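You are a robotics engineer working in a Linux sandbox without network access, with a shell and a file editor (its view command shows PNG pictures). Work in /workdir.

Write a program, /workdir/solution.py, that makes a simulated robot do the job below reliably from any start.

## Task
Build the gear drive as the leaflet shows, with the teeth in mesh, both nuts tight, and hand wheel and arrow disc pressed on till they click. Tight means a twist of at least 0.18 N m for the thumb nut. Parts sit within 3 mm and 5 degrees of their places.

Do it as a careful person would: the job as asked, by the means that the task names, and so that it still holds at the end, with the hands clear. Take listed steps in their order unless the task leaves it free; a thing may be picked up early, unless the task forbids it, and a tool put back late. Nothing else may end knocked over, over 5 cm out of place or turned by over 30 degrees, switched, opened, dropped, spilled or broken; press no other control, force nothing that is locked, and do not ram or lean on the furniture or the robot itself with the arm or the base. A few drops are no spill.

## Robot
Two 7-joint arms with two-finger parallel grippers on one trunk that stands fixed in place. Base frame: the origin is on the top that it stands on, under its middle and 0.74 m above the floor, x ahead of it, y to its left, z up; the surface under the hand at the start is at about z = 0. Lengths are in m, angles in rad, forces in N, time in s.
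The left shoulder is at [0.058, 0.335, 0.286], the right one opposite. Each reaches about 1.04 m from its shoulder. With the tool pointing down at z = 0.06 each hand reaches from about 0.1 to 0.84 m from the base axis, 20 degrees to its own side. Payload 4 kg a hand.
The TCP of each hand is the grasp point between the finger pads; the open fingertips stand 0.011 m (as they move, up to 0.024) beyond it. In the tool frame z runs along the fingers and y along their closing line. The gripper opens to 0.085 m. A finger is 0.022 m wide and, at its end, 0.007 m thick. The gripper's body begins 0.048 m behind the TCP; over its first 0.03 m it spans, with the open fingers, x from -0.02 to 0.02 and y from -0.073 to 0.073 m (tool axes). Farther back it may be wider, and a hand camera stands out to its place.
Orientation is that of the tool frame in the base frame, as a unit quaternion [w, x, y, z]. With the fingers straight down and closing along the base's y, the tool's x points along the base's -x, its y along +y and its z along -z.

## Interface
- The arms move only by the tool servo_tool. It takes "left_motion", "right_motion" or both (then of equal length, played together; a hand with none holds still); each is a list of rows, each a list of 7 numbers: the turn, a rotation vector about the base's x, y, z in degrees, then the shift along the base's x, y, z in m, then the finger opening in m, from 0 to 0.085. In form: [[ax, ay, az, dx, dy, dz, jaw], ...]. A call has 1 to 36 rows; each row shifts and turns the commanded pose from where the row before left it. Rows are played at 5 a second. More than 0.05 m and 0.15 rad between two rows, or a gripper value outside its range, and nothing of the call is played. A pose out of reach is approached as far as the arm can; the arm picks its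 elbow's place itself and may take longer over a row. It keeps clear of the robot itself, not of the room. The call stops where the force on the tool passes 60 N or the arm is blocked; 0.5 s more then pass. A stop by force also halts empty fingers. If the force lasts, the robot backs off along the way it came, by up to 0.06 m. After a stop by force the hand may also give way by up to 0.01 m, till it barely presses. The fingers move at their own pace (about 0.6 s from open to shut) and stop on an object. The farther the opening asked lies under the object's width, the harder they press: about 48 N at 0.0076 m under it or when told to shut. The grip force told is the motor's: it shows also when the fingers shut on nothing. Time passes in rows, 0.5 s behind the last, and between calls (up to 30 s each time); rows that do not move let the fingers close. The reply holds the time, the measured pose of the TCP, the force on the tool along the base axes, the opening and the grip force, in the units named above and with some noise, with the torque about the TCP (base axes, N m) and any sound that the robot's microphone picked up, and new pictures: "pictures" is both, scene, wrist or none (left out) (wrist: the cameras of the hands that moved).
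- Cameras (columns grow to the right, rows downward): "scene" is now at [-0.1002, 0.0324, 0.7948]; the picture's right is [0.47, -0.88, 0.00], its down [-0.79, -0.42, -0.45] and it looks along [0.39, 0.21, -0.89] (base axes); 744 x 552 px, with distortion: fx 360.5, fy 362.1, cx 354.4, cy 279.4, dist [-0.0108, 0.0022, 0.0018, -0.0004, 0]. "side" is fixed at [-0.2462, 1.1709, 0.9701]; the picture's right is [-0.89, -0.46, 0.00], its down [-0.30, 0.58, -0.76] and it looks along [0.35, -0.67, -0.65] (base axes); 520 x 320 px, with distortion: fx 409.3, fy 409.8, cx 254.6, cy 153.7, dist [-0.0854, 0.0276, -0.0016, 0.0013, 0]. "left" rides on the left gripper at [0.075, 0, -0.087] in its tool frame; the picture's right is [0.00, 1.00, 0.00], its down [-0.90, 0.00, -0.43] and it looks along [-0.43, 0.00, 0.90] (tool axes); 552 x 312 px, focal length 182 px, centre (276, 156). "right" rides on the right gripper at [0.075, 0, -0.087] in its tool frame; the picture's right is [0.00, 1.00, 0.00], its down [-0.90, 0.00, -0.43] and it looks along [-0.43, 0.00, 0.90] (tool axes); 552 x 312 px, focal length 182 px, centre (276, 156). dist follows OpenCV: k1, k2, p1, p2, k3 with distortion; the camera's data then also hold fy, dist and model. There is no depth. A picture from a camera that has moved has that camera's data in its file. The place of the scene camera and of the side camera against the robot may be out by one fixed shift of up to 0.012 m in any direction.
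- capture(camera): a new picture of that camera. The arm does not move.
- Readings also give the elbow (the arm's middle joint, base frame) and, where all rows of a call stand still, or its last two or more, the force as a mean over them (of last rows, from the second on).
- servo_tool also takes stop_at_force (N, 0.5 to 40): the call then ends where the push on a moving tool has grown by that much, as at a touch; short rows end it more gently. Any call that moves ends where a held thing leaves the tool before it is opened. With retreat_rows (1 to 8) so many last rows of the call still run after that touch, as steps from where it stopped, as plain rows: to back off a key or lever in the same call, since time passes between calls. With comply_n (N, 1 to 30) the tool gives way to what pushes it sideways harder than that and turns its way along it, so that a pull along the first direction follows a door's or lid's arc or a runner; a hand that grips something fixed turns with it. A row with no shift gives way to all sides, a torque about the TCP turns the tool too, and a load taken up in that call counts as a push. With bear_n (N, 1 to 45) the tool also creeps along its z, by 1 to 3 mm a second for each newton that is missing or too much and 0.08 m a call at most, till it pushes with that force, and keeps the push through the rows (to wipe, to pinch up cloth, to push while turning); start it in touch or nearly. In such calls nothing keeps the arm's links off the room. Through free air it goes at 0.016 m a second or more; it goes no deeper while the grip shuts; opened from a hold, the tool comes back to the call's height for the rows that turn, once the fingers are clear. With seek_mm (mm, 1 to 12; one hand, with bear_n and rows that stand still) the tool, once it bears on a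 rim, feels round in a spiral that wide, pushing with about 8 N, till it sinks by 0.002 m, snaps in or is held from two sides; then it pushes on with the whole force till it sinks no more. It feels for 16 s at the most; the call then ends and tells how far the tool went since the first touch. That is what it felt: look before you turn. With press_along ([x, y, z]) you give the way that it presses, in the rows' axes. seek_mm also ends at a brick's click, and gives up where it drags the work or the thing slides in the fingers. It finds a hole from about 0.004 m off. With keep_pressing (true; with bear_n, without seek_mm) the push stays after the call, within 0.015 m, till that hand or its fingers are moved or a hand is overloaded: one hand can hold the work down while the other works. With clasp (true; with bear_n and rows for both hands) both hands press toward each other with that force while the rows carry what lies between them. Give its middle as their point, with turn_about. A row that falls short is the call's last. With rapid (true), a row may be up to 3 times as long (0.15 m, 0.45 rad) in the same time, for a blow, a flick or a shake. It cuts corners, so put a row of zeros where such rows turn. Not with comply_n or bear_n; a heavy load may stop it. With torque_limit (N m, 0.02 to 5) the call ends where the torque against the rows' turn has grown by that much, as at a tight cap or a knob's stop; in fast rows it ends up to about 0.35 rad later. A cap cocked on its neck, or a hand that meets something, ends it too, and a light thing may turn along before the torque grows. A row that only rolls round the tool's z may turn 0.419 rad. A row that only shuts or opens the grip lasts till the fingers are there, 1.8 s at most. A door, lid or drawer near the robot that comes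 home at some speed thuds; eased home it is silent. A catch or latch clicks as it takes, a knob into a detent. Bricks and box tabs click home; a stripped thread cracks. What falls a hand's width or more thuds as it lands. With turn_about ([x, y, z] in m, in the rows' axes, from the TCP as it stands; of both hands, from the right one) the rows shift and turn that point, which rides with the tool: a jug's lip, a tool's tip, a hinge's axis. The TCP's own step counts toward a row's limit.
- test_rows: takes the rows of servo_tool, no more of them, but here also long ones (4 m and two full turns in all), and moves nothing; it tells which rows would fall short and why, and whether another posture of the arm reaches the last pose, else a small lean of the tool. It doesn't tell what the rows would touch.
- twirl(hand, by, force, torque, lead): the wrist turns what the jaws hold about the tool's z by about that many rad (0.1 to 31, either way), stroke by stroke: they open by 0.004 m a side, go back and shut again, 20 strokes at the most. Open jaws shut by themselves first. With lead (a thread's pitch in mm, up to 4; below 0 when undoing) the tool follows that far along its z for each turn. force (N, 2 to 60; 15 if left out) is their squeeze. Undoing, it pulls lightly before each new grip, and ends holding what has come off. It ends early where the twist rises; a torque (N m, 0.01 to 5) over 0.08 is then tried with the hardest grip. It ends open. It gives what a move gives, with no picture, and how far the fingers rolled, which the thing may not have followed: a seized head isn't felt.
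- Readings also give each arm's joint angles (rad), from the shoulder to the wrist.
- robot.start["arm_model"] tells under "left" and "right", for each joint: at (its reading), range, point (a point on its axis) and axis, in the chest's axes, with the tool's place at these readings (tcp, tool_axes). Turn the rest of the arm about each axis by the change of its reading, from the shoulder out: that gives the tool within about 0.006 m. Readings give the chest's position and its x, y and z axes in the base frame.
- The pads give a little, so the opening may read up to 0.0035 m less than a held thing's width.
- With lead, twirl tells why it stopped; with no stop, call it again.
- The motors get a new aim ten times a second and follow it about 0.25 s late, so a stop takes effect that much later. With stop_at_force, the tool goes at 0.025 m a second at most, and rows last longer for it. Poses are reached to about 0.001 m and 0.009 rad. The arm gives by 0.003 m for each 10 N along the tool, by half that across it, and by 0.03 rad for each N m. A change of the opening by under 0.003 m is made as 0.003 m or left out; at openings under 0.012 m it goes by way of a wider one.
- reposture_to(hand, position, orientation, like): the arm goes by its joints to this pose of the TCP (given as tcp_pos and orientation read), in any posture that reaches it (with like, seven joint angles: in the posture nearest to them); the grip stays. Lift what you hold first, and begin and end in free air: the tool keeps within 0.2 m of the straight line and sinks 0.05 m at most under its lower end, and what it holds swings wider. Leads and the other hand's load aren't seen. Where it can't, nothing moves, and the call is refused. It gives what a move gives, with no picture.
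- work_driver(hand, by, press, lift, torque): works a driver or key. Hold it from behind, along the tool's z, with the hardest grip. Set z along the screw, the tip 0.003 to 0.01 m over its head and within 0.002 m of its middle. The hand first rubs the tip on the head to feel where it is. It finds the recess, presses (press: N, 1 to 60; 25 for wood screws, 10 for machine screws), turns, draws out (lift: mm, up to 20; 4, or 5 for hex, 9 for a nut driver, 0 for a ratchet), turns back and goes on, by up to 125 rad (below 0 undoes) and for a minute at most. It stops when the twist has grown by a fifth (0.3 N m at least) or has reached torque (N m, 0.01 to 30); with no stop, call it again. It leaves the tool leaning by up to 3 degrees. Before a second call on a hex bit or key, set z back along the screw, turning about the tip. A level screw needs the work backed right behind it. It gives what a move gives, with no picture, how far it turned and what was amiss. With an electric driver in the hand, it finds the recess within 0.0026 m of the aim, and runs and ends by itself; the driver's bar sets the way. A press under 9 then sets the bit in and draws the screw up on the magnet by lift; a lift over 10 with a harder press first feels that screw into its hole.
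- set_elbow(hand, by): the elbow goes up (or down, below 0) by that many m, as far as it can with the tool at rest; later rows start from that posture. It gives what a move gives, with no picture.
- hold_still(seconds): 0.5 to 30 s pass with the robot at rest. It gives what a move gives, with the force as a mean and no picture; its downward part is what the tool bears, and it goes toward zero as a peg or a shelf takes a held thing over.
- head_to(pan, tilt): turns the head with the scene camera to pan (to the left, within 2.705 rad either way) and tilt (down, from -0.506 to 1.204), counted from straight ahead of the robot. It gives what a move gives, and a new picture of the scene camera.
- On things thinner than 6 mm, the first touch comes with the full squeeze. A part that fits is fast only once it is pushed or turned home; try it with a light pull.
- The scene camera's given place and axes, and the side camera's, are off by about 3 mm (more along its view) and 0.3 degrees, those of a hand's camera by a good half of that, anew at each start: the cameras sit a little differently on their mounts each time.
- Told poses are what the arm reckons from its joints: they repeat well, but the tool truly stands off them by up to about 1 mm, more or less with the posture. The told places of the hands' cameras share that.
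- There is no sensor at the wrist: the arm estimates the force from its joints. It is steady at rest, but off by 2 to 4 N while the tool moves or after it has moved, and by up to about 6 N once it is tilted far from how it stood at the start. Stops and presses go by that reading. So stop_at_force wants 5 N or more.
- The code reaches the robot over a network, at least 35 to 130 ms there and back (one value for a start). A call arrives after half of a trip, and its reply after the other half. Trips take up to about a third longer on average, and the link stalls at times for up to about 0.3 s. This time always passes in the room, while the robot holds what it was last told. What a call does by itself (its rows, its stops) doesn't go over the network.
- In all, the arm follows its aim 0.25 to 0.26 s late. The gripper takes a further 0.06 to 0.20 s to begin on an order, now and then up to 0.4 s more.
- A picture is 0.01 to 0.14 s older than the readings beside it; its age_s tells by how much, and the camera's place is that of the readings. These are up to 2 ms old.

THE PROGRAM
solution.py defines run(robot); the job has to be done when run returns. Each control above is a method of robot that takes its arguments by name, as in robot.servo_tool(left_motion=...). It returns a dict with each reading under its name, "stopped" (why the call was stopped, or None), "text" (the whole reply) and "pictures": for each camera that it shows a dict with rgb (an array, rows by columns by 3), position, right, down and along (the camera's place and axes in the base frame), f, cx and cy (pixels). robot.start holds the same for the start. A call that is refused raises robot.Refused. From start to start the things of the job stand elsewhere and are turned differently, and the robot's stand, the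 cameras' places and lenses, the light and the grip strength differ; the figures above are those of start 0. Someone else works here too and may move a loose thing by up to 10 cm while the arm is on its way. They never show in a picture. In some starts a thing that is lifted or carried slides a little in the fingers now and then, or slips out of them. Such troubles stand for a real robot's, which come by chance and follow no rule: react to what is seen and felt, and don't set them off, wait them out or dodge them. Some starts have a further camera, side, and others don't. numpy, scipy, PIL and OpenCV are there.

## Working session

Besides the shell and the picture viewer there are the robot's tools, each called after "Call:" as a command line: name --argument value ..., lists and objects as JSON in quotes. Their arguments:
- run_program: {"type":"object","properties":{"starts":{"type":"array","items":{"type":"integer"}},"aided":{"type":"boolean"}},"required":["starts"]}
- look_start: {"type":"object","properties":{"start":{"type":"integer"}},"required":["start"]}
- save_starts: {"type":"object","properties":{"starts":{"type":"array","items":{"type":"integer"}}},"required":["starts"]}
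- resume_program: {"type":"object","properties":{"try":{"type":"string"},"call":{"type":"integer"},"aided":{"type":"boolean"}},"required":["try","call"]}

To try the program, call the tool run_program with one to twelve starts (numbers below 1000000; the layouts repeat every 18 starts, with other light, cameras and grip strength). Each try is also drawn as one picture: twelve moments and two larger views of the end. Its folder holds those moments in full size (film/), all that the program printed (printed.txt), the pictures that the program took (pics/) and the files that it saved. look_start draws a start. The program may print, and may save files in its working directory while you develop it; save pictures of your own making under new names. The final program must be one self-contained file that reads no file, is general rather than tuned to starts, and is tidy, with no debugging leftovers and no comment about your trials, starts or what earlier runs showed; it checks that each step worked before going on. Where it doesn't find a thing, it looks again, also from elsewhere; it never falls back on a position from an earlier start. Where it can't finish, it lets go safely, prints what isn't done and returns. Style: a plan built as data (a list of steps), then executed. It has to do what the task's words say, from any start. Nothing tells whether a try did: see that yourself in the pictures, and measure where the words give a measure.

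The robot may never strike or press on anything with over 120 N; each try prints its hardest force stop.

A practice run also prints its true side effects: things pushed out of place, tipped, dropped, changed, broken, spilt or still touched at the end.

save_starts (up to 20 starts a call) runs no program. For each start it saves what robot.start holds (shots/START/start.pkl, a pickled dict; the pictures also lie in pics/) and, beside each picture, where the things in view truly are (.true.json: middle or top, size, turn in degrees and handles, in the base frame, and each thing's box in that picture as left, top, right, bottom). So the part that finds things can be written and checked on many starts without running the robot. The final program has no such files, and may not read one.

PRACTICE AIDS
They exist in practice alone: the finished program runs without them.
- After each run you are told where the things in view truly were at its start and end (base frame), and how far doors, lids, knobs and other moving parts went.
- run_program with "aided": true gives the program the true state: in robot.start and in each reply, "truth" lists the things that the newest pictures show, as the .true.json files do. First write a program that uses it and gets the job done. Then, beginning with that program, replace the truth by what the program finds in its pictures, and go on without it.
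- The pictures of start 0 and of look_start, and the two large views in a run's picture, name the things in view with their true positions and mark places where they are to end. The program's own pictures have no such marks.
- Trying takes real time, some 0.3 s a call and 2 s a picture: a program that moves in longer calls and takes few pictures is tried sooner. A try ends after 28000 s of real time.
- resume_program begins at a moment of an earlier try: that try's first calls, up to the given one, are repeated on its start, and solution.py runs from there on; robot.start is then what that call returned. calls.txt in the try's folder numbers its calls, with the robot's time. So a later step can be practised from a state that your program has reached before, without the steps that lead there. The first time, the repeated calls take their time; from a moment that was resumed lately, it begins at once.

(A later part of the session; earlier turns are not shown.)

```bash
cd /workdir && cat dev/src/10_head.py dev/src/20_plan.py
```

```text
"""Builds the gear drive of the leaflet: PLAN lists the steps and Job carries them out.

Lengths are in metres and angles in radians, except in the tables of the kit (millimetres).
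A frame is a 4 x 4 matrix. A tool pose is (x, y, z, yaw, tilt): the fingers close across the
heading `yaw` and point down, swung toward that heading by `tilt`.
"""
import itertools
from contextlib import suppress
from dataclasses import dataclass

import cv2
import numpy as np
from scipy.spatial.transform import Rotation

MM = 0.001
DEG = np.pi / 180
TURN = 2 * np.pi


class Setback(Exception):
    """An attempt at a step did not work; the step may be tried again."""


class OutOfReach(Setback):
    """The arm has no way to any of the poses that would do."""


# ---------------------------------------------------------------- geometry

def wrap(angle, period=TURN):
    return (angle + period / 2) % period - period / 2


def length(vectors):
    return np.linalg.norm(vectors, axis=-1)


def unit(vectors):
    return vectors / (length(vectors)[..., None] + 1e-12)


def frame(x=0.0, y=0.0, z=0.0, yaw=0.0, pitch=0.0):
    """The frame at a point, turned about z and then about its own y. Takes arrays too."""
    x, y, z, yaw, pitch = np.broadcast_arrays(x, y, z, yaw, pitch)
    cy, sy, cp, sp, o = np.cos(yaw), np.sin(yaw), np.cos(pitch), np.sin(pitch), 0.0 * x
    cells = [cy * cp, -sy, cy * sp, x, sy * cp, cy, sy * sp, y, -sp, o, cp, z, o, o, o, o + 1]
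    return np.stack(cells, -1).reshape(x.shape + (4, 4))


def nudge(values):
    """The frame shifted by the first three values and turned by the rotation vector after them."""
    moved = frame(*values[:3])
    moved[:3, :3] = Rotation.from_rotvec(values[3:6]).as_matrix()
    return moved


def between(start, end, shares):
    """Frames on the straight way from one frame to another."""
    gap = within(start, end)
    values = np.r_[gap[:3, 3], Rotation.from_matrix(gap[:3, :3]).as_rotvec()]
    return np.array([start @ nudge(share * values) for share in shares])


def apart(one, other):
    """The distance and the angle between two frames."""
    gap = within(one, other)
    return np.array([length(gap[:3, 3]), Rotation.from_matrix(gap[:3, :3]).magnitude()])


def carry(frames, points):
    """Points given in a frame (or in each of many), told in the frame outside."""
    turned = np.asarray(points, float) @ np.swapaxes(frames[..., :3, :3], -1, -2)
    return turned + (frames[:3, 3] if frames.ndim == 2 else frames[..., None, :3, 3])


def within(outer, inner):
    """The frame `inner` as seen from the frame `outer`."""
    return np.linalg.inv(outer) @ inner


def yaw_of(place):
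    return np.arctan2(place[1, 0] - place[0, 1], place[0, 0] + place[1, 1])


def combinations(*choices):
    """Every way to choose one of each, as one array for each choice."""
    return np.array(list(itertools.product(*choices)), float).T


def lean_of(place):
    return np.arccos(np.clip(place[2, 2], -1, 1))


def has_fallen(place):
    return lean_of(place) > 45 * DEG


# ---------------------------------------------------------------- the kit

class Prism:
    """An upright prism over an outline; a clockwise outline is a hole, a flat one a marking."""

    def __init__(self, outline, low, high, radius=0.0):
        self.outline = np.array(outline, float) * MM
        self.low, self.high, self.radius = low * MM, high * MM, radius * MM
        self.solid = high > low and cv2.contourArea(np.float32(outline), True) > 0

    def samples(self):
        """Points along the outline and the normals there, away from the material."""
        points, normals = [], []
        for a, b in zip(self.outline, np.roll(self.outline, -1, 0)):
            count = max(1, round(np.sqrt(length(b - a) / MM) * 3 - 3))
            for share in (np.arange(count) + 1) / (count + 1):
                points.append(a + share * (b - a))
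                normals.append(unit(np.array([b[1] - a[1], a[0] - b[0]])))
        return np.array(points), np.array(normals)


def cylinder(radius, low, high, x=0.0, way=1):
    angles = way * np.linspace(0, TURN, 4 * round(4 + radius / 2), endpoint=False)
    return Prism(np.c_[x + radius * np.cos(angles), radius * np.sin(angles)], low, high, radius)


def hole(radius, low, high, x=0.0):
    return cylinder(radius, low, high, x, way=-1)


def box(x0, x1, y0, y1, low, high):
    return Prism([(x0, y0), (x1, y0), (x1, y1), (x0, y1)], low, high)


def toothed(teeth, low, high):
    """A gear wheel. On its x axis the small one has a tooth and the large one a gap."""
    flank = [(-3.0, 1.9), (0.0, 1.6), (2.2, 0.6)]
    tooth = np.array([1.25 * teeth + r - 1j * w for r, w in flank]
                     + [1.25 * teeth + r + 1j * w for r, w in flank[::-1]])
    angles = (np.arange(teeth) + (0.5 if teeth == LARGE else 0)) * TURN / teeth
    outline = (np.exp(1j * angles)[:, None] * tooth).ravel()
    return Prism(np.c_[outline.real, outline.imag], low, high)


class Shape:
    """A part made of prisms, its origin in the middle of its foot."""

    CELL, BEVEL = 0.25 * MM, 0.6 * MM

    def __init__(self, name, colour, prisms, width=0, tips=(0, 0), symmetry=0, waist=0, leans=()):
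        self.name, self.colour, self.prisms = name, colour, prisms
        self.width = width * MM                # where the fingers take it
        self.tips = np.array(tips) * MM        # lowest and highest place for the fingertips
        self.symmetry = symmetry * DEG         # the turn after which it looks alike; 0 if round
        self.waist = waist * MM                # where along its axis to take it if it has fallen over
        self.height = max(prism.high for prism in prisms)
        self.radius = max(length(prism.outline).max() for prism in prisms)
        self.top = self.relief((p, p.high if p.solid else p.low) for p in sorted(prisms, key=lambda p: p.high))
        self.bottom = self.relief((p, p.low) for p in sorted(prisms, key=lambda p: -p.low))
        rims = []
        for prism in prisms:
            points, normals = prism.samples()
            one = np.ones(len(points))
            for z, other in sorted({(prism.low, prism.high), (prism.high, prism.low)}):
                inset = np.sign(other - z) * self.BEVEL if prism.solid and prism.radius else 0
                rims.append(np.c_[points, (z + inset) * one, normals, 0 * one, (other - z) * one])
        self.rims = np.vstack(rims)
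        fallen = [frame(pitch=lean * DEG) @ frame(z=-self.height / 2) for lean in leans]
        self.rests = [frame()] + [frame(z=-self.lowest(way)) @ way for way in fallen]    # upright first

    def lowest(self, place):
        return carry(place, self.rims[:, :3])[..., 2].min(-1)

    def relief(self, layers):
        """A map of heights, painted with (prism, height) pairs one over the other."""
        heights = np.zeros((2 * int(self.radius / self.CELL) + 9,) * 2, np.float32)
        for prism, height in layers:
            cv2.fillPoly(heights, [np.int32(np.round(prism.outline / self.CELL)) + len(heights) // 2], height)
        return heights

    def contains(self, points):
        cells = np.round(points[..., :2] / self.CELL).astype(int) + len(self.top) // 2
        column, row = np.moveaxis(cells.clip(0, len(self.top) - 1), -1, 0)
        return (self.bottom[row, column] < points[..., 2]) & (points[..., 2] < self.top[row, column])

    def edges(self, eye, focal):
        """The edge points that a camera at `eye` can make out, and the edges' directions there."""
        points, normals, wall = self.rims[:, :3], self.rims[:, 3:6], self.rims[:, 6]
        facing = (unit(eye - points) * normals).sum(1)
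        wall_pixels = np.abs(wall) * facing * focal / length(eye - points)
        keep = np.where(wall * (eye[2] - points[:, 2]) > 0, facing > 0, (wall_pixels <= 0) | (wall_pixels > 3.5))
        points, normals = points[keep], normals[keep]
        ways = np.cross([0, 0, 1], normals)
        for prism in self.prisms:
            centre = prism.outline.mean(0)
            away = eye[:2] - centre
            if prism.solid and prism.radius and length(away) > prism.radius + 0.2 * abs(eye[2]):
                heights = np.arange(prism.low + 1.5 * MM, prism.high - MM, 2 * MM)
                for side in (-1, 1):
                    angle = np.arctan2(away[1], away[0]) + side * np.arccos(prism.radius / length(away))
                    out = np.tile([np.cos(angle), np.sin(angle), 0], (len(heights), 1))
                    points = np.vstack([points, np.c_[centre + prism.radius * out[:, :2], heights]])
                    normals = np.vstack([normals, out])
                    ways = np.vstack([ways, 0 * out + [0, 0, 1]])
        steps = np.arange(1, 60, 1.5)[:, None, None] * MM
        hidden = self.contains(points + 0.5 * MM * normals + steps * unit(eye - points)).any(0)
        return points[~hidden], ways[~hidden]

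    def faces(self, place):
        """The faces of the part standing at `place`: together they cover its silhouette."""
        for prism in self.prisms:
            if prism.solid:
                one = np.ones(len(prism.outline))
                low, high = (carry(place, np.c_[prism.outline, z * one]) for z in (prism.low, prism.high))
                yield np.stack([low, high])
                yield np.stack([low, high, np.roll(high, 1, 0), np.roll(low, 1, 0)], 1)


TRAY, RIM = 5 * MM, 13 * MM                        # heights of a tray's floor and of its rim
ON_WORK = 8 * MM                                   # a small part that lies higher is on the bed
SMALL, LARGE = 12, 20                              # numbers of teeth
SHAFTS = {-60: 35.5, -20: 52, 20: 52, 60: 45.5}    # place along the bed: height
POSTS = (-110, 110)
LEAFLET, LEAN = (0.19, 0.21, 0.265), 30 * DEG      # its depth, half width and height; how it leans back

PINS = Shape("shafts and posts", "grey", [cylinder(2.8, 12, top, x) for x, top in SHAFTS.items()]
             + [cylinder(8, 10, 43, x) for x in POSTS] + [cylinder(2.8, 43, 61, x) for x in POSTS])
BED = Shape("bed", "grey", [box(-129.5, 129.5, -44.6, 44.6, 0, 9.5)]
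            + [box(x - 23.5, x + 23.5, -29.7, -24.8, 10, 10) for x in (-60, 60)]
            + [cylinder(8, 10, 12, x) for x in SHAFTS] + PINS.prisms)
WORDS = Shape("TURN and SLOW", "white", [box(x - 25, x + 25, -44, -29, 9, 10) for x in (-60, 60)])
SHORT = Shape("short spacer", "white", [cylinder(9, 0, 10), hole(3.1, 0, 10)],
              width=18, tips=(1.5, 7.5), waist=5, leans=[90])
TALL = Shape("tall spacer", "black", [cylinder(8.8, 0.3, 19.7), hole(3.1, 0, 20)],
             width=18, tips=(4, 14), waist=10, leans=[90])
RED = Shape("red pinion", "red", [toothed(SMALL, 0, 9), hole(3.3, 0, 9), cylinder(7.5, 9, 40), cylinder(4.5, 40, 49)],
            width=15, tips=(17, 25), symmetry=30, waist=29, leans=[107])
YELLOW, GREEN = (Shape(colour + " double gear", colour, [toothed(LARGE, 0, 9), toothed(SMALL, 9, 19), hole(3.3, 0, 19)],
                       width=54, tips=(1.5, 4), symmetry=90, waist=4.5, leans=[90, 180])
                 for colour in ("yellow", "green"))
BLUE = Shape("blue gear", "blue", [toothed(LARGE, 0, 9), hole(3.3, 0, 9), cylinder(7.5, 9, 20), cylinder(4.5, 20, 29)],
             width=54, tips=(1.5, 4), symmetry=18, waist=4.5, leans=[90, 138])
BAR = Shape("bridge bar", "white", [box(-123, 123, -13, 13, 0, 6)]
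            + [hole(3.65, 0, 6, x) for x in (-110, -20, 20, 110)] + [hole(8, 0, 6, x) for x in (-60, 60)],
            width=26, tips=(-0.5, 1), symmetry=180)
BAR.rests.append(nudge([0, 3 * MM, 13 * MM, 90 * DEG, 0, 0]))       # on its long edge
NUT = Shape("thumb nut", "black", [cylinder(13, 4, 14.6), cylinder(7.5, 0, 4), hole(3.1, 0, 15)],
            width=26, tips=(4, 10), waist=9.5, leans=[90, 180])
WHEEL = Shape("hand wheel", "orange", [cylinder(24, 0, 12), hole(4.7, 0, 12), cylinder(4, 12, 30, 17)],
              width=48, tips=(2, 7), symmetry=360, waist=6, leans=[90, -154])
DISC = Shape("arrow disc", "black",
             [cylinder(20.9, 0.6, 11.2), hole(4.7, 0, 11.7), Prism([(-6.5, 6), (6.5, 6), (0, 20)], 12.1, 12.1)],
             width=42, tips=(2, 7), symmetry=360, waist=6, leans=[90, 180])


# ---------------------------------------------------------------- the plan

@dataclass(frozen=True)
class Step:
    action: str             # the method of Job that does it
    part: Shape
    x: float                # the part's place along the bed, from TURN to SLOW
    z: float                # the height of its foot afterwards
    entry: float = 61       # the height of the tip of what it slides onto
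    meshes: Shape = None    # the gear whose teeth it meets

    def seat(self, spin=0.0):
        """The part's frame in the bed's."""
        return frame(self.x * MM, 0, self.z * MM, spin)

    @property
    def mounting(self):
        """The step that puts this step's part on."""
        return next(step for step in PLAN if (step.part, step.x) == (self.part, self.x))

    def __str__(self):
        return f"{self.action} the {self.part.name} at {self.x:+} mm"


PLAN = [
    Step("mount", SHORT, 20, 12, SHAFTS[20]),
    Step("mount", TALL, 60, 12, SHAFTS[60]),
    Step("mount", RED, -60, 12, SHAFTS[-60]),
    Step("mount", YELLOW, -20, 12, SHAFTS[-20], meshes=RED),
    Step("mount", SHORT, -20, 31, SHAFTS[-20]),
    Step("mount", GREEN, 20, 22, SHAFTS[20], meshes=YELLOW),
    Step("mount", BLUE, 60, 32, SHAFTS[60], meshes=GREEN),
    Step("mount", BAR, 0, 43),
    Step("mount", NUT, -110, 55),
    Step("tighten", NUT, -110, 49),
    Step("mount", NUT, 110, 55),
    Step("tighten", NUT, 110, 49),
    Step("mount", WHEEL, -60, 53.3),
    Step("press", WHEEL, -60, 52),
    Step("mount", DISC, 60, 53.3),
    Step("press", DISC, 60, 52),
]
PITCH = 1 * MM      # of the studs' thread
TIGHT = 0.27        # N m, half as much again as is asked
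ATTEMPTS = 12       # at each step
GROPING = [(0, 0), (1.1, 0), (-1.1, 0), (0.55, 0.95), (0.55, -0.95), (-0.55, 0.95), (-0.55, -0.95),
           (2.1, 0), (-2.1, 0)]     # mm, where to try in turn if a part does not go on
```

```bash
cd /workdir && cat dev/src/30_vision.py
```

```text
# ---------------------------------------------------------------- seeing

# Hues as log(red / green) and log(blue / green), both counted from those of the wooden top.
# Some colours have a second, paler hue that they take on in bright light.
HUES = {"wood": [(0.03, -0.04)], "grey": [(-0.2, 0.27)], "tray": [(-0.49, 0.29)], "cloth": [(-0.95, 0.32)],
        "blue": [(-0.71, 0.84)], "green": [(-0.95, -0.3), (-0.6, -0.05)], "red": [(0.85, 0.16), (0.5, 0.15)],
        "yellow": [(0, -1.1), (-0.15, -0.35)], "orange": [(0.45, -0.6), (0.17, -0.3)]}
PASSES_FOR = {"orange": ["wood", "yellow"], "white": ["light"], "black": ["dark"]}    # under glare


def wood_tone(tones, usual):
    """The tone of the top: the warmest that fills a good part of the picture, and not far colder than usual."""
    redder, bluer, _ = (tones - usual).T
    warmth = np.where((redder > -0.16) & (redder - bluer > -0.3) & (tones[:, 2] > 4), tones[:, 0] - tones[:, 1], -9)
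    levels = np.arange(1.4, -0.5, -0.02)
    shares = np.array([np.mean(np.abs(warmth - level) < 0.04) for level in levels])
    level = levels[np.argmax(shares >= min(0.07, shares.max()))]
    return np.median(tones[np.abs(warmth - level) <= max(0.1, np.abs(warmth - level).min())], 0)


def classify(rgb, usual):
    """The tone of the top, the log brightness of each pixel, and for each colour the pixels that show it."""
    light = np.log(rgb + 10)
    tone = np.dstack([light[..., 0] - light[..., 1], light[..., 2] - light[..., 1], light.mean(2)])
    wood = wood_tone(tone[::3, ::3].reshape(-1, 3), usual)
    tone -= wood
    nearest = np.argmin([np.min([length(tone[..., :2] - hue) for hue in hues], 0) for hues in HUES.values()], 0)
    colours = {name: nearest == index for index, name in enumerate(HUES)}
    ground = np.float32(colours["wood"] | colours["tray"])
    lit = cv2.blur(ground * (tone[..., 2] + 0.3 * colours["tray"]), (41, 41))
    shade = tone[..., 2] - lit / (cv2.blur(ground, (41, 41)) + 0.02)
    neutral = cv2.dilate(cv2.erode(np.uint8(colours["grey"]), np.ones((3, 3))), np.ones((7, 7))) > 0
    colours.update(white=(neutral & (shade > 0.15)) | (colours["grey"] & (shade > 0.05)),
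                   black=neutral & (shade < -0.35 - 0.25 * colours["tray"]),
                   grey=colours["grey"] & (shade < 0.3),
                   light=(colours["grey"] | colours["wood"]) & (shade > -0.05),
                   dark=(colours["grey"] | colours["wood"]) & (shade < -0.4),
                   work=np.zeros(shade.shape, bool))     # the bed and what is built on it, once they are known
    return wood, tone[..., 2], colours


class Patch:
    """A square grid of cells, level, round a point."""

    def __init__(self, centre, reach, cell):
        self.centre, self.cell, self.half = np.array(centre[:2], float), cell, int(round(reach / cell))
        steps = np.arange(-self.half, self.half + 1) * cell
        self.xy = np.stack(np.meshgrid(steps, steps), -1) + self.centre

    def cells(self, points):
        return (points[..., :2] - self.centre) / self.cell + self.half

    def read(self, layer, points):
        cells = np.round(self.cells(points)).astype(int).clip(0, 2 * self.half)
        return layer[cells[..., 1], cells[..., 0]]

    def grow(self, mask, by):
        """The mask widened by a length, or narrowed if that is below 0."""
        if by < 0:
            return ~self.grow(~mask, -by)
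        return self.distance(mask) <= by + 1e-6

    def distance(self, mask):
        return cv2.distanceTransform(np.uint8(~mask), cv2.DIST_L2, 5) * self.cell


def paint(size, shape, place, project):
    """The mask that a part covers under a projection."""
    fine = np.zeros((5 * size[0], 5 * size[1]), np.uint8)
    for faces in shape.faces(place):
        for face in np.int32(np.round(5 * project(faces).clip(-2000, 4000))):
            cv2.fillPoly(fine, [face], 1)
    return fine[::5, ::5] > 0


def camera_frame(picture):
    camera = np.eye(4)
    camera[:3] = np.transpose([picture[key] for key in ("right", "down", "along", "position")])
    return camera


class View:
    """A picture with its camera, and the colour that each pixel shows."""

    def __init__(self, picture, correction=np.eye(4), usual_wood=(-1, 1, 0)):
        self.camera = camera_frame(picture) @ correction
        self.eye = self.camera[:3, 3]
        self.focal = np.array([picture["f"], picture.get("fy", picture["f"])])
        self.centre = np.array([picture["cx"], picture["cy"]]) - 0.5
        self.dist = picture.get("dist", np.zeros(5))
        self.rgb = cv2.GaussianBlur(np.float32(picture["rgb"]), (0, 0), 0.6)
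        self.hidden = np.zeros(self.rgb.shape[:2], bool)
        self.wood, self.light, self.colours = classify(self.rgb, usual_wood)

    def shows(self, *names):
        return np.any([self.colours[name] for name in names], 0) & ~self.hidden

    def may_show(self, name):
        return self.shows(name, *PASSES_FOR.get(name, []))

    def field(self):
        """The middle of what the picture shows of the table, and how far round it to search."""
        return ((0.3, 0.0), 0.7) if self.eye[2] > 0.6 else (self.eye[:2], self.eye[2])

    def project(self, points):
        local = (points - self.eye) @ self.camera[:3, :3]
        x, y = np.moveaxis(local[..., :2] / np.maximum(local[..., 2:], 0.01), -1, 0).clip(-4, 4)
        k1, k2, p1, p2, k3 = self.dist
        r2 = x * x + y * y
        radial = 1 + r2 * (k1 + r2 * (k2 + r2 * k3))
        bent = [x * radial + 2 * p1 * x * y + p2 * (r2 + 2 * x * x),
                y * radial + 2 * p2 * x * y + p1 * (r2 + 2 * y * y)]
        return np.stack(bent, -1) * self.focal + self.centre

    def read(self, layer, points):
        """A layer of the picture at a table of points; 0 outside the picture."""
        return cv2.remap(np.float32(layer), np.float32(self.project(points)), None, cv2.INTER_LINEAR)

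    def flatten(self, layer, patch, z):
        """A layer of the picture laid on the level plane at height z."""
        return self.read(layer, np.dstack([patch.xy, np.full(patch.xy.shape[:2], z)]))

    def shadow(self, shape, place, patch, z):
        """What a part covers of the level plane at height z."""
        def onto_plane(points):
            rays = points - self.eye
            return patch.cells(self.eye + rays * (z - self.eye[2]) / rays[..., 2:])
        return paint(patch.xy.shape, shape, place, onto_plane)

    def covered(self, things):
        """The pixels that the gripper or any of the (shape, place) pairs hide, with a margin."""
        mask = self.hidden.copy()
        mask[[0, -1]] = mask[:, [0, -1]] = True
        for shape, place in things:
            mask |= paint(mask.shape, shape, place, self.project)
        return cv2.dilate(np.uint8(mask), np.ones((5, 5), np.uint8)) > 0

    def mark_work(self, things):
        """Notes where the bed and what is built on it show. There, white is what is far lighter than the bed."""
        work = self.colours["work"] = self.covered(things)
        bed = self.light[work & self.shows("grey")]
        for name in ("white", "light") if bed.size else ():
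            self.colours[name] &= ~work | (self.light > np.quantile(bed, 0.4) + 0.35)

    def colour_share(self, shape, place):
        """How much of a part's silhouette shows a colour that may be its own."""
        body = paint(self.hidden.shape, shape, place, self.project) & ~self.hidden
        return self.may_show(shape.colour)[body].sum() / (body.sum() + 1)

    def nearest_edges(self, pixels, normals, reach):
        """How far along each normal the picture has an edge, in pixels, and how plain it is (0 to 1)."""
        steps = np.arange(-reach - 0.75, reach + 0.8, 0.25)
        lines = np.float32(pixels[:, None] + steps[:, None] * normals[:, None])
        profile = cv2.remap(self.rgb, lines, None, cv2.INTER_CUBIC, borderMode=cv2.BORDER_REPLICATE)
        slope = length(profile[:, 4:] - profile[:, :-4])
        before, here, after, steps = slope[:, :-2], slope[:, 1:-1], slope[:, 2:], steps[3:-3]
        peaks = np.where((here >= before) & (here > after), here, 0)
        best = np.arange(len(pixels)), np.argmax(peaks * np.exp(-(steps / reach) ** 2), 1)
        bend = np.maximum(2 * here[best] - before[best] - after[best], 1e-6)
        offsets = steps[best[1]] + 0.125 * np.clip((after[best] - before[best]) / bend, -1, 1)
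        return offsets, np.clip((peaks[best] - 3) / 20, 0, 1)


def align(shape, views, places, freedom, others=(), reaches=(4, 3, 2, 1.5)):
    """Finds the values at which the shape's edges lie on those of the pictures.

    `places(values)` gives its frame in each view, `freedom` the likely size of each value and
    `others` the things that may hide it. Returns the values and the share of the edges seen.
    """
    freedom = np.array(freedom, float)
    values, each = 0 * freedom, np.eye(len(freedom))
    open_pixels = [np.float32(~view.covered(others)) for view in views]
    for reach in reaches:
        found = []
        tried = zip(*(places((values + change) * freedom) for change in [0, *(0.001 * each)]))
        for view, is_open, (place, *nudged) in zip(views, open_pixels, tried):
            points, ways = shape.edges(carry(np.linalg.inv(place), view.eye), view.focal[0])
            seen = view.read(is_open, carry(place, points)[None])[0] > 0.9
            if seen.sum() < 6:
                continue
            pixels = view.project(carry(place, points[seen]))
            along = view.project(carry(place, points[seen] + 1e-4 * ways[seen])) - pixels
            normals = unit(along)[:, ::-1] * [1, -1]
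            rates = ((view.project(carry(np.array(nudged), points[seen])) - pixels) * normals).sum(2)
            found.append(np.column_stack([*(rates / 0.001), *view.nearest_edges(pixels, normals, reach)]))
        if not found:
            return 0 * freedom, 0.0
        found = np.vstack(found)
        rates, offsets, plain, step = found[:, :-2], found[:, -2], found[:, -1], 0 * values
        for tolerance in np.geomspace(reach / 2, 0.4, 5):
            weighted = rates.T * plain / (1 + ((offsets - rates @ step) / tolerance) ** 2)
            step = np.linalg.solve(weighted @ rates + each, weighted @ offsets - values)
        values += step
    return values * freedom, float(np.mean(plain * np.exp(-((offsets - rates @ step) / 0.7) ** 2)))


def fit(shape, views, start, freedom, others=(), reaches=(4, 3, 2, 1.5)):
    """The shape's frame near `start`, and the share of its edges that the views show there."""
    def moved(values):
        return frame(*start[:3, 3]) @ nudge(values) @ frame(*-start[:3, 3]) @ start

    best, share = align(shape, views, lambda values: [moved(values)] * len(views), freedom, others, reaches)
    return moved(best), share


LEVEL = (5 * MM, 5 * MM, 0, 0, 0, 0.2)
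ABOUT_LEVEL = (5 * MM, 5 * MM, 0.8 * MM, 0, 0, 0.2)
UPRIGHT = (5 * MM, 5 * MM, 5 * MM, 0, 0, 0.2)
ANYHOW = (5 * MM, 5 * MM, 5 * MM, 0.2, 0.2, 0.2)
LYING = (5 * MM, 5 * MM, 3 * MM, 0.03, 0.03, 0.2)
IN_HAND = (0.6 * MM, 0.6 * MM, 0.4 * MM, 0, 0, 0.1)
ON_AXIS = (0.4 * MM, 0.4 * MM, 2 * MM, 0, 0, 0.07)


def fit_any_spin(shape, views, start, freedom):
    """The best fit of a part whose turn about its own axis is not known."""
    step = 20 * DEG if shape.symmetry > np.pi else 4.5 * DEG
    starts = start @ frame(yaw=[0] if shape is BAR else np.arange(0, max(shape.symmetry, step), step))
    starts = starts[shape.lowest(starts) > shape.lowest(start) - MM]
    return max((fit(shape, views, each, freedom) for each in starts), key=lambda result: result[1])


def attitude(shape, views, start, level):
    """The frame of a part that may have fallen over: upright, unless another way fits clearly better."""
    found = [(0, start)]
    for rest in shape.rests:
        for likeness, place in spot(views[0], shape, carry(start, [0, 0, shape.height / 2]), 0.015, level, rest)[:1]:
            pivot, upness = frame(*carry(place, [0, 0, shape.waist])), abs(rest[2, 2])
            turns = frame(yaw=[0] if upness > 0.99 else YAWS if upness > 0.5 else [0, np.pi])
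            place, _ = max((fit_any_spin(shape, views, way, UPRIGHT) for way in pivot @ turns @ within(pivot, place)),
                           key=lambda result: result[1])
            place, share = fit(shape, views, place, LYING)
            log("   attitude", f"{lean_of(place) / DEG:.0f} likeness {likeness:.2f} share {share:.2f} low {shape.lowest(place) / MM:.1f}")  #DEV
            sunk = np.clip(level - MM - shape.lowest(place), 0, 3 * MM)
            found.append((share + 0.5 * likeness - 0.03 * has_fallen(place) - 0.04 * sunk / MM, place))
    return max(found, key=lambda result: result[0])[1]


def resting_place(shape, views, start, level):
    """A loose part's frame: flat on the surface at `level`, unless the views show otherwise."""
    if has_fallen(start):
        return fit(shape, views, start, LYING)[0]
    middle = frame(z=shape.prisms[0].high / 2)
    centre, eye = (start @ middle)[:3, 3], views[0].eye
    centre = eye + (centre - eye) * (level + middle[2, 3] - eye[2]) / (centre[2] - eye[2])
    flat, flat_share = fit(shape, views, frame(*centre[:2], level, yaw_of(start)), ABOUT_LEVEL)
    tipped = [flat @ middle @ frame(yaw=yaw, pitch=20 * DEG) @ frame(yaw=-yaw) @ np.linalg.inv(middle)
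              for yaw in YAWS[::4]]
    place, share = max((fit(shape, views, each, ANYHOW) for each in [start, flat, *tipped]), key=lambda r: r[1])
    log("   resting", f"level {level} flat {flat_share:.2f} free {share:.2f} lean {lean_of(place) / DEG:.1f}", (place - flat)[:3, 3] / MM)  #DEV
    differs = (lean_of(place) > 6 * DEG or abs(place[2, 3] - level) > 3 * MM) and place[2, 3] > -1.5 * MM
    return place if len(views) > 1 and differs and share > flat_share + 0.08 else flat


def label_contrast(view, bed):
    """How much redder the line by the word TURN shows than that by SLOW."""
    lines = [[(side * x, -27.2, 10) for x in range(40, 81, 2)] for side in (-1, 1)]
    colours = np.log(view.read(view.rgb, carry(bed, np.array(lines) * MM)) + 10)
    turn, slow = (colours[..., 0] - colours[..., 2]).mean(1)
    return turn - slow


def find_leaflet(view):
    """The frame at the middle of the leaflet's foot, with x pointing behind it."""
    ground = view.shows("wood", "tray")
    printed = view.shows("white") & (cv2.blur(np.abs(cv2.Laplacian(view.light, -1)), (21, 21)) > 0.02)
    face = [(z * np.tan(LEAN), y, z) for z in (0.08, 0.14, 0.2) for y in np.linspace(-0.16, 0.16, 5)]

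    def border(out):
        sides = [(z * np.tan(LEAN), side * (LEAFLET[1] + out), z)
                 for side in (-1, 1) for z in np.linspace(0.01, 0.08, 5)]
        return sides + [(-out, y, 0) for y in np.linspace(-0.18, 0.18, 10)]

    def share(layer, points):
        found = view.read(cv2.blur(np.float32(layer), (5, 5)), carry(places, points).reshape(41 * 41, -1, 3))
        return found.reshape(len(places), -1).mean(1)

    best = np.array([0.45, 0, 0])
    for gap, spans in ((0.025, [0.3, 0.7, 1.2]), (0.008, [0.03, 0.04, 0.1])):
        x, y, yaw = choices = combinations(*np.linspace(best - spans, best + spans, 41).T)
        places = frame(x, y, 0, yaw)
        index = np.argmax(share(ground, border(gap)) - share(ground, border(-gap)) + share(printed, face))
        best = choices[:, index]
    log("   leaflet", best[:2] / MM, best[2] / DEG)  #DEV
    return places[index]


def grain(picture):
    """The squared slope of a picture as complex numbers, so that rise and fall count alike."""
    smooth = np.atleast_3d(cv2.GaussianBlur(np.float32(picture), (0, 0), 0.7))
    return np.sum((np.gradient(smooth, axis=1) + 1j * np.gradient(smooth, axis=0)) ** 2, 2)


def spot(view, shape, centre, reach, z=TRAY / 2, rest=frame()):
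    """Where a part seems to rest, within reach of a point: a list of (likeness, frame).

    The likeness is how much more the part's colour shows inside its outline than round it,
    or else how well the picture's edges follow that outline.
    """
    long = shape in (BAR, BED)
    plane, cell = z + shape.prisms[0].high, (3 if long else 1 + view.eye[2]) * MM
    near = Patch(centre, shape.radius + shape.height + 0.01, cell)
    patch = Patch(centre, reach + near.half * cell, cell)
    own, seen, ground, grey = (view.flatten(view.shows(*colours), patch, plane)
                               for colours in ([shape.colour], view.colours, ["wood", "tray", "work"], ["grey"]))
    akin, edges = view.flatten(view.may_show(shape.colour), patch, plane), grain(view.flatten(view.rgb, patch, plane))
    edges *= seen / (np.abs(edges) + 16)

    def share(layer, mask, whole=None):
        return cv2.filter2D(layer, -1, np.float32(mask) / (whole or mask.sum()), borderType=cv2.BORDER_CONSTANT)

    def likeness(yaw):
        body = view.shadow(shape, frame(*centre[:2], z, yaw) @ rest, near, plane)
        edge, ring = near.grow(body, 5 * MM) & ~body, near.grow(body, 11 * MM) & ~near.grow(body, 5 * MM)
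        inside = share(own, body) / np.maximum(share(seen, body), 0.7)
        contrast = inside - share(own, ring) - 0.6 * np.maximum(share(own, edge) - 0.2, 0)
        if not long:
            outline = grain(body)
            match = sum(share(part(edges), part(outline), np.abs(outline).sum()) for part in (np.real, np.imag))
            contrast = np.maximum(contrast, match * np.minimum(0.8, share(akin, body)))
        return contrast * np.minimum(1, share(1.3 * ground + 0.6 * grey, ring))

    yaws = np.arange(0, np.pi, 2 * DEG) if long else YAWS if abs(rest[2, 2]) < 0.99 else [0.0]
    scores = np.array([likeness(yaw) for yaw in yaws])
    best, found = scores.max(0), []
    while best.max() > 0.3:
        peak = np.unravel_index(best.argmax(), best.shape)
        if np.abs(patch.xy[peak] - patch.centre).max() <= reach + 3 * MM:
            yaw = yaws[scores[:, peak[0], peak[1]].argmax()]
            found.append((float(best[peak]), frame(*patch.xy[peak], z, yaw) @ rest))
        best[length(patch.xy - patch.xy[peak]) < 1.5 * shape.radius] = 0
    return found


def scan(view, shape, centre, reach, rests=(frame(),)):
    """Like spot, best first, but tile by tile, since a tall part's outline changes across a picture."""
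    count = 1 if shape in (BAR, BED) else int(np.ceil(reach / (0.15 * view.eye[2])))
    steps = (2 * np.arange(count) + 1 - count) * reach / count
    levels = {BED: [0], BAR: [0, RIM]}.get(shape, [TRAY / 2])
    found = [hit for *shift, z, rest in itertools.product(steps, steps, levels, rests)
             for hit in spot(view, shape, np.add(centre[:2], shift), reach / count, z, rest)]
    return sorted(found, key=lambda hit: -hit[0])


def level_under(view, shape, place):
    """The height of the surface that a part lies on."""
    if shape is BAR or shape.lowest(place) > ON_WORK:
        return shape.lowest(place)
    patch = Patch(place[:2, 3], 0.085, MM)
    own = view.shadow(shape, place, patch, RIM)
    beside = patch.grow(own, 7 * MM) & ~patch.grow(own, 2 * MM)
    wood, tray = (view.flatten(view.shows(colour), patch, RIM)[beside].sum() for colour in ("wood", "tray"))
    return TRAY * (tray > wood)


def surroundings(view, shape, place):
    """What the fingers could meet round a part, the work aside: points of plain things and of specks."""
    patch = Patch(place[:2, 3], 0.085, MM)
    wood, tray, work, seen = (view.flatten(view.shows(*colours), patch, RIM) > 0.5
                              for colours in (["wood"], ["tray"], ["work"], view.colours))
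    wood |= view.flatten(view.shows("wood"), patch, 3 * MM) > 0.5
    seen = patch.grow(seen, -3 * MM)
    own = patch.grow(view.shadow(shape, place, patch, RIM), 2 * MM)
    things = patch.grow(patch.grow(seen & ~wood & ~tray & ~work & ~own, -1.5 * MM), 1.5 * MM)
    inside = np.zeros(tray.shape, np.uint8)
    core = cv2.findNonZero(np.uint8(patch.grow(tray, -3 * MM)))
    if core is not None:
        cv2.fillConvexPoly(inside, cv2.convexHull(core), 1)
    inside = patch.grow(inside > 0, 3 * MM) & ~patch.grow(patch.grow(wood, -2 * MM), 2 * MM)
    rim = inside & patch.grow(seen & ~inside, 5 * MM) & patch.grow(tray, 4 * MM)
    light = view.flatten(view.light, patch, TRAY)
    specks = np.abs(light - cv2.medianBlur(cv2.medianBlur(light, 5), 5)) > 0.07
    specks &= patch.grow(tray, -8 * MM) & ~own
    points = np.dstack([patch.xy, np.where(things, 0.03, RIM)])
    sparse = np.indices(tray.shape).sum(0) % 4 == 0
    return points[(things | rim) & sparse], points[specks]
```

```bash
cd /workdir && cat dev/src/35_arm.py
```

```text
# ---------------------------------------------------------------- the hand

DOWN = np.diag([-1.0, 1.0, -1.0, 1.0])
OPEN = 0.085
TRAVEL = 0.135          # height of the TCP on its way from place to place
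TALLEST = 0.07          # of what else lies on the table
AMPLE = 0.035           # distance to keep from the leaflet
YAWS = np.arange(0, TURN, 18 * DEG)
TILTS = (-65 * DEG, 45 * DEG)     # between these the hand and its camera stay off the table

# Balls (x, y, z, radius) round the hand and the wrist, in the tool's frame.
HAND = np.array([(0.08, 0, -0.104, 0.02), (-0.036, 0, -0.105, 0.022), (0, 0, -0.09, 0.04),
                 (0, 0, -0.15, 0.047), (0, 0, -0.21, 0.047), (0, 0, -0.31, 0.055),
                 (0.055, 0.03, -0.15, 0.018), (0.055, -0.03, -0.15, 0.018),
                 (0, 0.045, -0.04, 0.028), (0, -0.045, -0.04, 0.028),
                 (0, 0.022, 0.008, 0.016), (0, -0.022, 0.008, 0.016)])
# Rods (end, end, radius) round the trunk and the arms' columns.
STAND = [((0, 0, 0), (0, 0, 0.05), 0.05), ((-0.08, 0, 0.1), (0.052, 0, 0.1), 0.033),
         ((0, 0, 0.11), (-0.12, 0, 0.78), 0.025),
         ((0.06, 0.33, 0), (0.06, 0.33, 0.29), 0.05), ((0.06, -0.33, 0), (0.06, -0.33, 0.29), 0.05)]


def tool_frame(poses):
    x, y, z, yaw, tilt = np.moveaxis(np.asarray(poses, float), -1, 0)
    return frame(x, y, z, yaw, -tilt) @ DOWN


def pose_of(tool):
    yaw, tilt = np.arctan2(-tool[..., 0, 1], tool[..., 1, 1]), np.arctan2(-tool[..., 2, 0], -tool[..., 2, 2])
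    return np.concatenate([tool[..., :3, 3], np.stack([yaw, tilt], -1)], -1)


def poses_that_put(points, targets, yaws, tilts):
    """The tool poses that bring points of the tool's frame to the targets."""
    poses = np.stack(np.broadcast_arrays(0.0, 0.0, 0.0, yaws, tilts), -1)
    poses[:, :3] = targets - (tool_frame(poses)[:, :3, :3] @ np.asarray(points)[..., None])[..., 0]
    return poses


def fingertip(width):
    """How far the fingertips stand beyond the TCP at an opening."""
    return np.sqrt(0.0571 ** 2 - (width / 2 - 0.0049) ** 2) - 0.0327


def gripper_blocks(width):
    """The corners of the pads, the links and the palm, in the tool's frame."""
    tip, y = fingertip(width) / MM, width / 2 / MM
    pad = [(11, y + 1, tip), (11, y + 8, tip), (11, y + 1, tip - 38), (11, y + 16, tip - 30)]
    link = [(13.5, y + 6, tip - 38), (8, y + 29, tip - 36), (19.5, y + 3, tip - 46), (19.5, 8, -80), (8, 75, -75)]
    palm = [(14, 0, -48), (14, 40, -48), (40, 0, -80), (40, 40, -80)]
    return [np.vstack([np.multiply(block, (front, side, 1)) for front in (-1, 1)]) * MM
            for block in (pad, link, palm) for side in (-1, 1)]


def crowding(poses, points, shut, opened):
    """How much the gripper, at any opening between the two, is hemmed in by the points.

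    It is 0 with room to spare, 1 at a touch and up to 9 where they are well in its way.
    """
    room = np.ones(len(poses))
    for index, tool in enumerate(tool_frame(poses) if len(points) else []):
        x, y, z = carry(np.linalg.inv(tool), points).T
        back = (fingertip(shut) - z) / MM
        deep = np.where((x > 0) & (back > 100), 100, np.interp(back, [30, 45, 80, 100], [11, 20, 20, 55]))
        wide = opened / 2 + np.interp(back, [0, 12, 30, 36, 50], [7.5, 9, 16, 30, 73 - opened / 2 / MM]) * MM
        inner = np.where(back < 60, shut / 2 - np.abs(y), -1)
        room[index] = np.max([np.abs(x) - deep * MM, np.abs(y) - wide, inner, -2.5 * back * MM], 0).min()
    return np.clip(1 - room / (4 * MM), 0, 3) ** 2


def ways_to_right(part, place):
    """Tool poses that hold a fallen part so that swinging the hand over stands it up, and their cost."""
    axis, tip = place[:3, 2], fingertip(part.width)
    yaw, tilt, slide, deep = combinations(np.arctan2(axis[1], axis[0]) + YAWS, np.linspace(*TILTS, 12),
                                          [0, -3.5, 3.5, -7, 7], [1, 4, 8])
    poses = poses_that_put(np.c_[slide * MM, 0 * slide, tip - deep * MM], carry(place, [0, 0, part.waist]), yaw, tilt)
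    tools = tool_frame(poses)
    x, y, z = (axis @ tools[:, :3, :3]).T
    left_over = np.abs(np.arctan2(-x, -z) - np.arctan2(-x, -z).clip(*TILTS))
    cost = (left_over / (10 * DEG) + np.abs(y) / (4 * DEG) + tilt ** 2 + np.arccos(-z.clip(-1, 1)) ** 2
            + (slide / 9) ** 2 - deep / 8)
    cost += 10 * (left_over > lean_of(place) - 60 * DEG)    # these only serve to move it to a better spot
    corners = carry(tools, [(-0.011, 0, tip), (0.011, 0, tip)])[..., 2].min(1)
    sound = (np.abs(y) < 10 * DEG) & (corners > part.lowest(place) + MM)
    return poses[sound], cost[sound]


def ways_to_take(part, place):
    """Tool poses that have the part between the pads, and their cost."""
    if has_fallen(place):
        return ways_to_right(part, place)
    yaws, slides = ([0, np.pi], np.arange(-45, 46, 15)) if part is BAR else (YAWS, [0, -3, 3, -6, 6])
    yaw, tilt, slide, rise = combinations(yaw_of(place) + yaws, np.arange(-60, 46, 15) * DEG, slides, [0, 0.3, 0.6, 1])
    axis = place[:3, 2]
    ahead, aside = axis[0] * np.cos(yaw) + axis[1] * np.sin(yaw), axis[1] * np.cos(yaw) - axis[0] * np.sin(yaw)
    edge = np.clip(tilt / (30 * DEG), -1, 1) * 7 + slide
    corner = (11 - edge * np.sign(tilt)) * np.sin(np.abs(tilt)) * MM
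    height = np.interp(rise, [0, 1], part.tips) + corner
    poses = poses_that_put(np.c_[edge * MM, 0 * edge, 0 * edge + fingertip(part.width)],
                           place[:3, 3] + np.outer(height, axis), yaw, tilt + np.arctan2(-ahead, axis[2]))
    cost = np.abs(tilt) / (30 * DEG) + (slide / max(slides)) ** 2 + 1.2 * rise ** 2 + np.abs(aside) / (8 * DEG)
    sound = (tilt == 0) | ((np.abs(edge) <= 7) & (height < part.prisms[0].high - 3 * MM) & (part is not BAR))
    return poses[sound], cost[sound]


# ---------------------------------------------------------------- the arms

class Arm:
    """One arm: what it can reach, how it moves and what its camera sees."""

    UPPER, FORE, WRIST = 0.4208, 0.3143, 0.3095

    def __init__(self, robot, name, side, sounds):
        self.robot, self.name, self.side, self.sounds = robot, name, side, sounds
        self.shoulder = np.array([0.06, 0.33 * side, 0.286])
        self.reading = robot.start
        self.aim, self.jaw = self.tool, OPEN
        first = View(robot.start["pictures"][name])
        self.mount = within(self.tool, first.camera)
        self.wood = first.wood          # the tone of the top as this camera shows it
        self.correction = np.eye(4)     # from the camera's told place to its true one
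        self.bed = None                 # the bed's frame as this arm has measured it
        self.load, self.grip = None, None     # the part in the fingers, and its frame in the tool's

    @property
    def tool(self):
        tool = frame(*self.reading[self.name + "_tcp_pos"])
        tool[:3, :3] = Rotation.from_quat(np.roll(self.reading[self.name + "_orientation"], -1)).as_matrix()
        return tool

    @property
    def width(self):
        return self.reading[self.name + "_width"]

    @property
    def joints(self):
        return self.reading[self.name + "_joint angles"]

    @property
    def twist(self):
        return self.reading[self.name + "_wrist_torque"][2]

    @property
    def foot(self):
        """The height of the load's foot, or of its lowest point if it is not upright."""
        place = self.tool @ self.grip
        return self.load.lowest(place) if lean_of(place) > 6 * DEG else place[2, 3]

    @property
    def tips(self):
        """The height of the fingertips' lowest corner."""
        return carry(self.tool, [(x, 0, fingertip(self.width)) for x in (-0.011, 0.011)])[:, 2].min()

    def poses_to_stand(self, points, spins):
        """The tool poses that have the load at the points, as upright as can be, turned by the spins."""
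        tilt = np.arctan2(-self.grip[0, 2], -self.grip[2, 2]).clip(*TILTS)
        turned = yaw_of(tool_frame([0, 0, 0, 0, tilt]) @ self.grip)
        return poses_that_put(self.grip[:3, 3], points, np.asarray(spins) - turned, tilt)

    def balls(self):
        """Balls round the hand and what it holds, in the tool's frame."""
        if self.load is not BAR:
            return HAND
        along = carry(self.grip, np.outer(np.linspace(-0.11, 0.11, 11), [1, 0, 0]))
        return np.vstack([HAND, np.c_[along, np.full(len(along), 0.014)]])

    def postures(self, poses, spare=1.0):
        """Which of the poses lie within the joints' ranges; the centres and radii of balls round the arm."""
        tools = tool_frame(poses)
        wrist = tools[:, :3, 3] - self.WRIST * tools[:, :3, 2] - self.shoulder
        span, azimuth = length(wrist), np.arctan2(wrist[:, 1], wrist[:, 0])
        upper, fore = self.UPPER, self.FORE
        lift = (np.arccos(wrist[:, 2] / span)
                - np.arccos(np.clip((upper ** 2 - fore ** 2 + span ** 2) / (2 * upper * span), -1, 1)))
        bend = np.arccos(np.clip((span ** 2 - upper ** 2 - fore ** 2) / (2 * upper * fore), -1, 1))
        forearm = frame(yaw=azimuth, pitch=lift + bend)
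        hand = within(forearm, tools)
        swing, flex = np.arctan2(hand[:, 1, 2], hand[:, 0, 2]), np.arccos(hand[:, 2, 2].clip(-1, 1))
        roll = np.arctan2(-hand[:, 2, 1], hand[:, 2, 0])
        able = ((span > 0.255 + 0.01 * spare) & (span < 0.725 - 0.008 * spare) & (flex > 0.08)
                & (flex < 2.0 - 0.1 * spare) & (np.abs(swing) < 2.0) & (np.abs(roll) < 3.0 - 0.2 * spare))
        balls = self.balls()
        arm = (wrist + self.shoulder)[:, None] - forearm[:, None, :3, 2] * np.c_[[0.1, 0.2, 0.3]]
        return able, np.concatenate([carry(tools, balls[:, :3]), arm], 1), np.r_[balls[:, 3], [0.055] * 3]

    def reaches(self, poses, spare=1.0):
        """Which of the poses the arm can take up, clear of the robot itself."""
        able, centres, radii = self.postures(poses, spare)
        other_arm = (self.shoulder * [1, -1, 1], self.shoulder * [1, -1, 2.5], 0.075)
        for start, end, radius in [*STAND, other_arm]:
            rod = np.subtract(end, start)
            nearest = start + np.clip((centres - start) @ rod / (rod @ rod), 0, 1)[..., None] * rod
            able &= (length(centres - nearest) - radii).min(1) > radius + (5 + 5 * spare) * MM
        return able

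    def rows(self, frames):
        path = np.array([self.aim, *frames])
        turns = Rotation.from_matrix(path[1:, :3, :3] @ np.swapaxes(path[:-1, :3, :3], 1, 2))
        shifts = np.diff(path[:, :3, 3].round(4), axis=0)     # the robot counts in tenths of a millimetre
        rows = np.c_[turns.as_rotvec() / DEG, shifts, np.full(len(frames), self.jaw)]
        return {self.name + "_motion": rows.tolist()}

    def can_follow(self, frames):
        """Asks the robot whether it could lead the tool through the frames."""
        few = np.unique(np.linspace(0, len(frames) - 1, 36).round().astype(int))
        text = self.robot.test_rows(**self.rows(frames[few]))["text"]
        if "every row is in reach" not in text: log("   test_rows:", pose_of(frames[-1]), text[:300])  #DEV
        return "every row is in reach" in text

    def play(self, frames, **options):
        """Leads the tool through the frames, one a row. Returns why it stopped early, if it did."""
        for first in range(0, len(frames), 36):
            chunk = frames[first:first + 36]
            self.reading = self.robot.servo_tool(**self.rows(chunk), **options)
            self.sounds.add(str(self.reading.get("heard")))
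            self.aim = chunk[-1]
            trace(self, chunk, options)  #DEV
            if self.reading["stopped"] or "bear_n" in options:
                self.aim = self.tool
                return self.reading["stopped"]
        return None

    def line(self, goal, stride=0.04):
        count = max(1, int(np.ceil((apart(self.aim, goal) / [stride, 0.14]).max())))
        return between(self.aim, goal, np.arange(1, count + 1) / count)

    def glide(self, frames, **options):
        """Moves through free air and comes to rest."""
        stopped = self.play([*frames, frames[-1]], **options)
        if stopped:
            raise Setback(f"the {self.name} arm was stopped on its way ({stopped})")
        off = (apart(self.aim, self.tool) / [1.5 * MM, 1 * DEG]).max()
        self.aim = between(self.aim, self.tool, [1 if off > 1 else 0.4])[0]
        if off > 8:
            raise OutOfReach(f"the {self.name} arm fell short of its aim")

    def lower(self, by, force):
        """Goes down gently. Tells whether it met something before the end."""
        return bool(self.play(self.line(frame(z=-by) @ self.aim, 3 * MM), stop_at_force=force))

    def rise(self):
        """Goes straight up to the height for travel, or as far as the arm can."""
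        if self.aim[2, 3] < TRAVEL - 5 * MM:
            with suppress(OutOfReach):
                self.glide(self.line(frame(z=TRAVEL - self.aim[2, 3]) @ self.aim, 0.025))

    def set_jaw(self, opening):
        self.jaw = float(np.clip(opening, 0, OPEN))
        self.play([self.aim])

    def let_go(self):
        part, self.load = self.load, None
        self.set_jaw(part.width + 10 * MM)

    def raise_elbow(self):
        self.reading = self.robot.set_elbow(hand=self.name, by=0.2)
        self.aim = self.tool

    def unwind(self, pose):
        """Goes to a parking pose by the joints, to end with none of them wound up."""
        turn = np.roll(Rotation.from_matrix(tool_frame(pose)[:3, :3]).as_quat(), 1)
        like = [self.side * float(wrap(np.pi - pose[3])), 0.25, 0, 1.6, 0, 1.3, 0]
        self.reading = self.robot.reposture_to(hand=self.name, position=pose[:3].tolist(),
                                               orientation=turn.tolist(), like=like)
        self.aim = self.tool

    def swing(self, start, end):
        """The poses on the way between two places, each (azimuth, radius, z, yaw, tilt).

        Azimuth and radius are those of the wrist, from the shoulder.
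        """
        def poses(count):
            azimuth, radius, z, yaw, tilt = np.linspace(start, end, count + 1).T
            xy = (complex(*self.shoulder[:2]) + radius * np.exp(1j * azimuth)
                  + self.WRIST * np.sin(tilt) * np.exp(1j * yaw))
            return np.c_[xy.real, xy.imag, z, yaw, tilt]

        steps = np.diff(poses(10), axis=0)
        return poses(int(10 * max(length(steps[:, :3]).max() / 0.04, length(steps[0, 3:]) / 0.13) + 0.95))[1:]

    def routes(self, goal):
        """Ways to a pose, as lists of poses: the plain swing first, then ever wider detours."""
        poses = np.array([pose_of(self.aim), goal])
        x, y, _ = (carry(tool_frame(poses), [[0, 0, -self.WRIST]])[:, 0] - self.shoulder).T
        azimuth = np.arctan2(y, x)
        start, last = np.c_[azimuth, np.hypot(x, y), poses[:, 2], azimuth + (poses[:, 3] - azimuth) % TURN, poses[:, 4]]
        dice = np.random.default_rng(0)
        for width in np.linspace(0, 1, 1000) ** 0.25:
            end = last - [0, 0, 0, np.copysign(TURN, last[3] - start[3]) * (dice.random() < width - 0.6), 0]
            up, over = (np.r_[place[:2], max(place[2], TRAVEL), place[3:]] for place in (start, end))
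            bends = up + np.sort(dice.random((2, 1)), 0) * (over - up)
            bends[:, 1:4] += width * dice.uniform([-0.25, 0, -0.6], [0.2, 0.25, 0.6], (2, 3))
            bends[:, 4] *= 1 - width * dice.random(2)
            up[:2] += width * dice.uniform(-1, 1, 2) * [0.1, 0.04]
            corners = [start, up, *bends, over, end] if width else [start, up, over, end]
            yield np.vstack([*(self.swing(a, b) for a, b in itertools.pairwise(corners)), goal])

    def travel(self, goal, is_clear, onward=()):
        """Goes to a pose, if there is a way there and on through the onward frames. Sinks to it gently."""
        sound = (route for route in self.routes(goal)
                 if self.reaches(route[min(2, len(route) - 1):], 0).all() and is_clear(self, route))
        for route in itertools.islice(sound, 0, 30, 5):
            if self.can_follow(np.array([*tool_frame(route), *onward])):
                aloft = np.flatnonzero(route[:, 2] > TRAVEL - 0.02).max(initial=0) + 1
                self.glide([*self.line(tool_frame(route[0])), *tool_frame(route[1:aloft])])
                if aloft < len(route):
                    self.glide(self.line(tool_frame(goal), 5 * MM), stop_at_force=12)
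                return True
        log("   no route", self.name, pose_of(self.aim), goal)  #DEV
        return False

    def look(self):
        """A picture from this hand, with the gripper masked, and the tool's frame as it was taken."""
        picture = self.robot.capture(camera=self.name)["pictures"][self.name]
        view = View(picture, self.correction, self.wood)
        view.tool = camera_frame(picture) @ np.linalg.inv(self.mount)
        mask = np.zeros(view.hidden.shape, np.uint8)
        for block in gripper_blocks(self.width):
            cv2.fillConvexPoly(mask, cv2.convexHull(np.int32(view.project(carry(view.tool, block)).round())), 1)
        view.hidden = mask > 0
        keep(self, picture, view)  #DEV
        return view
```

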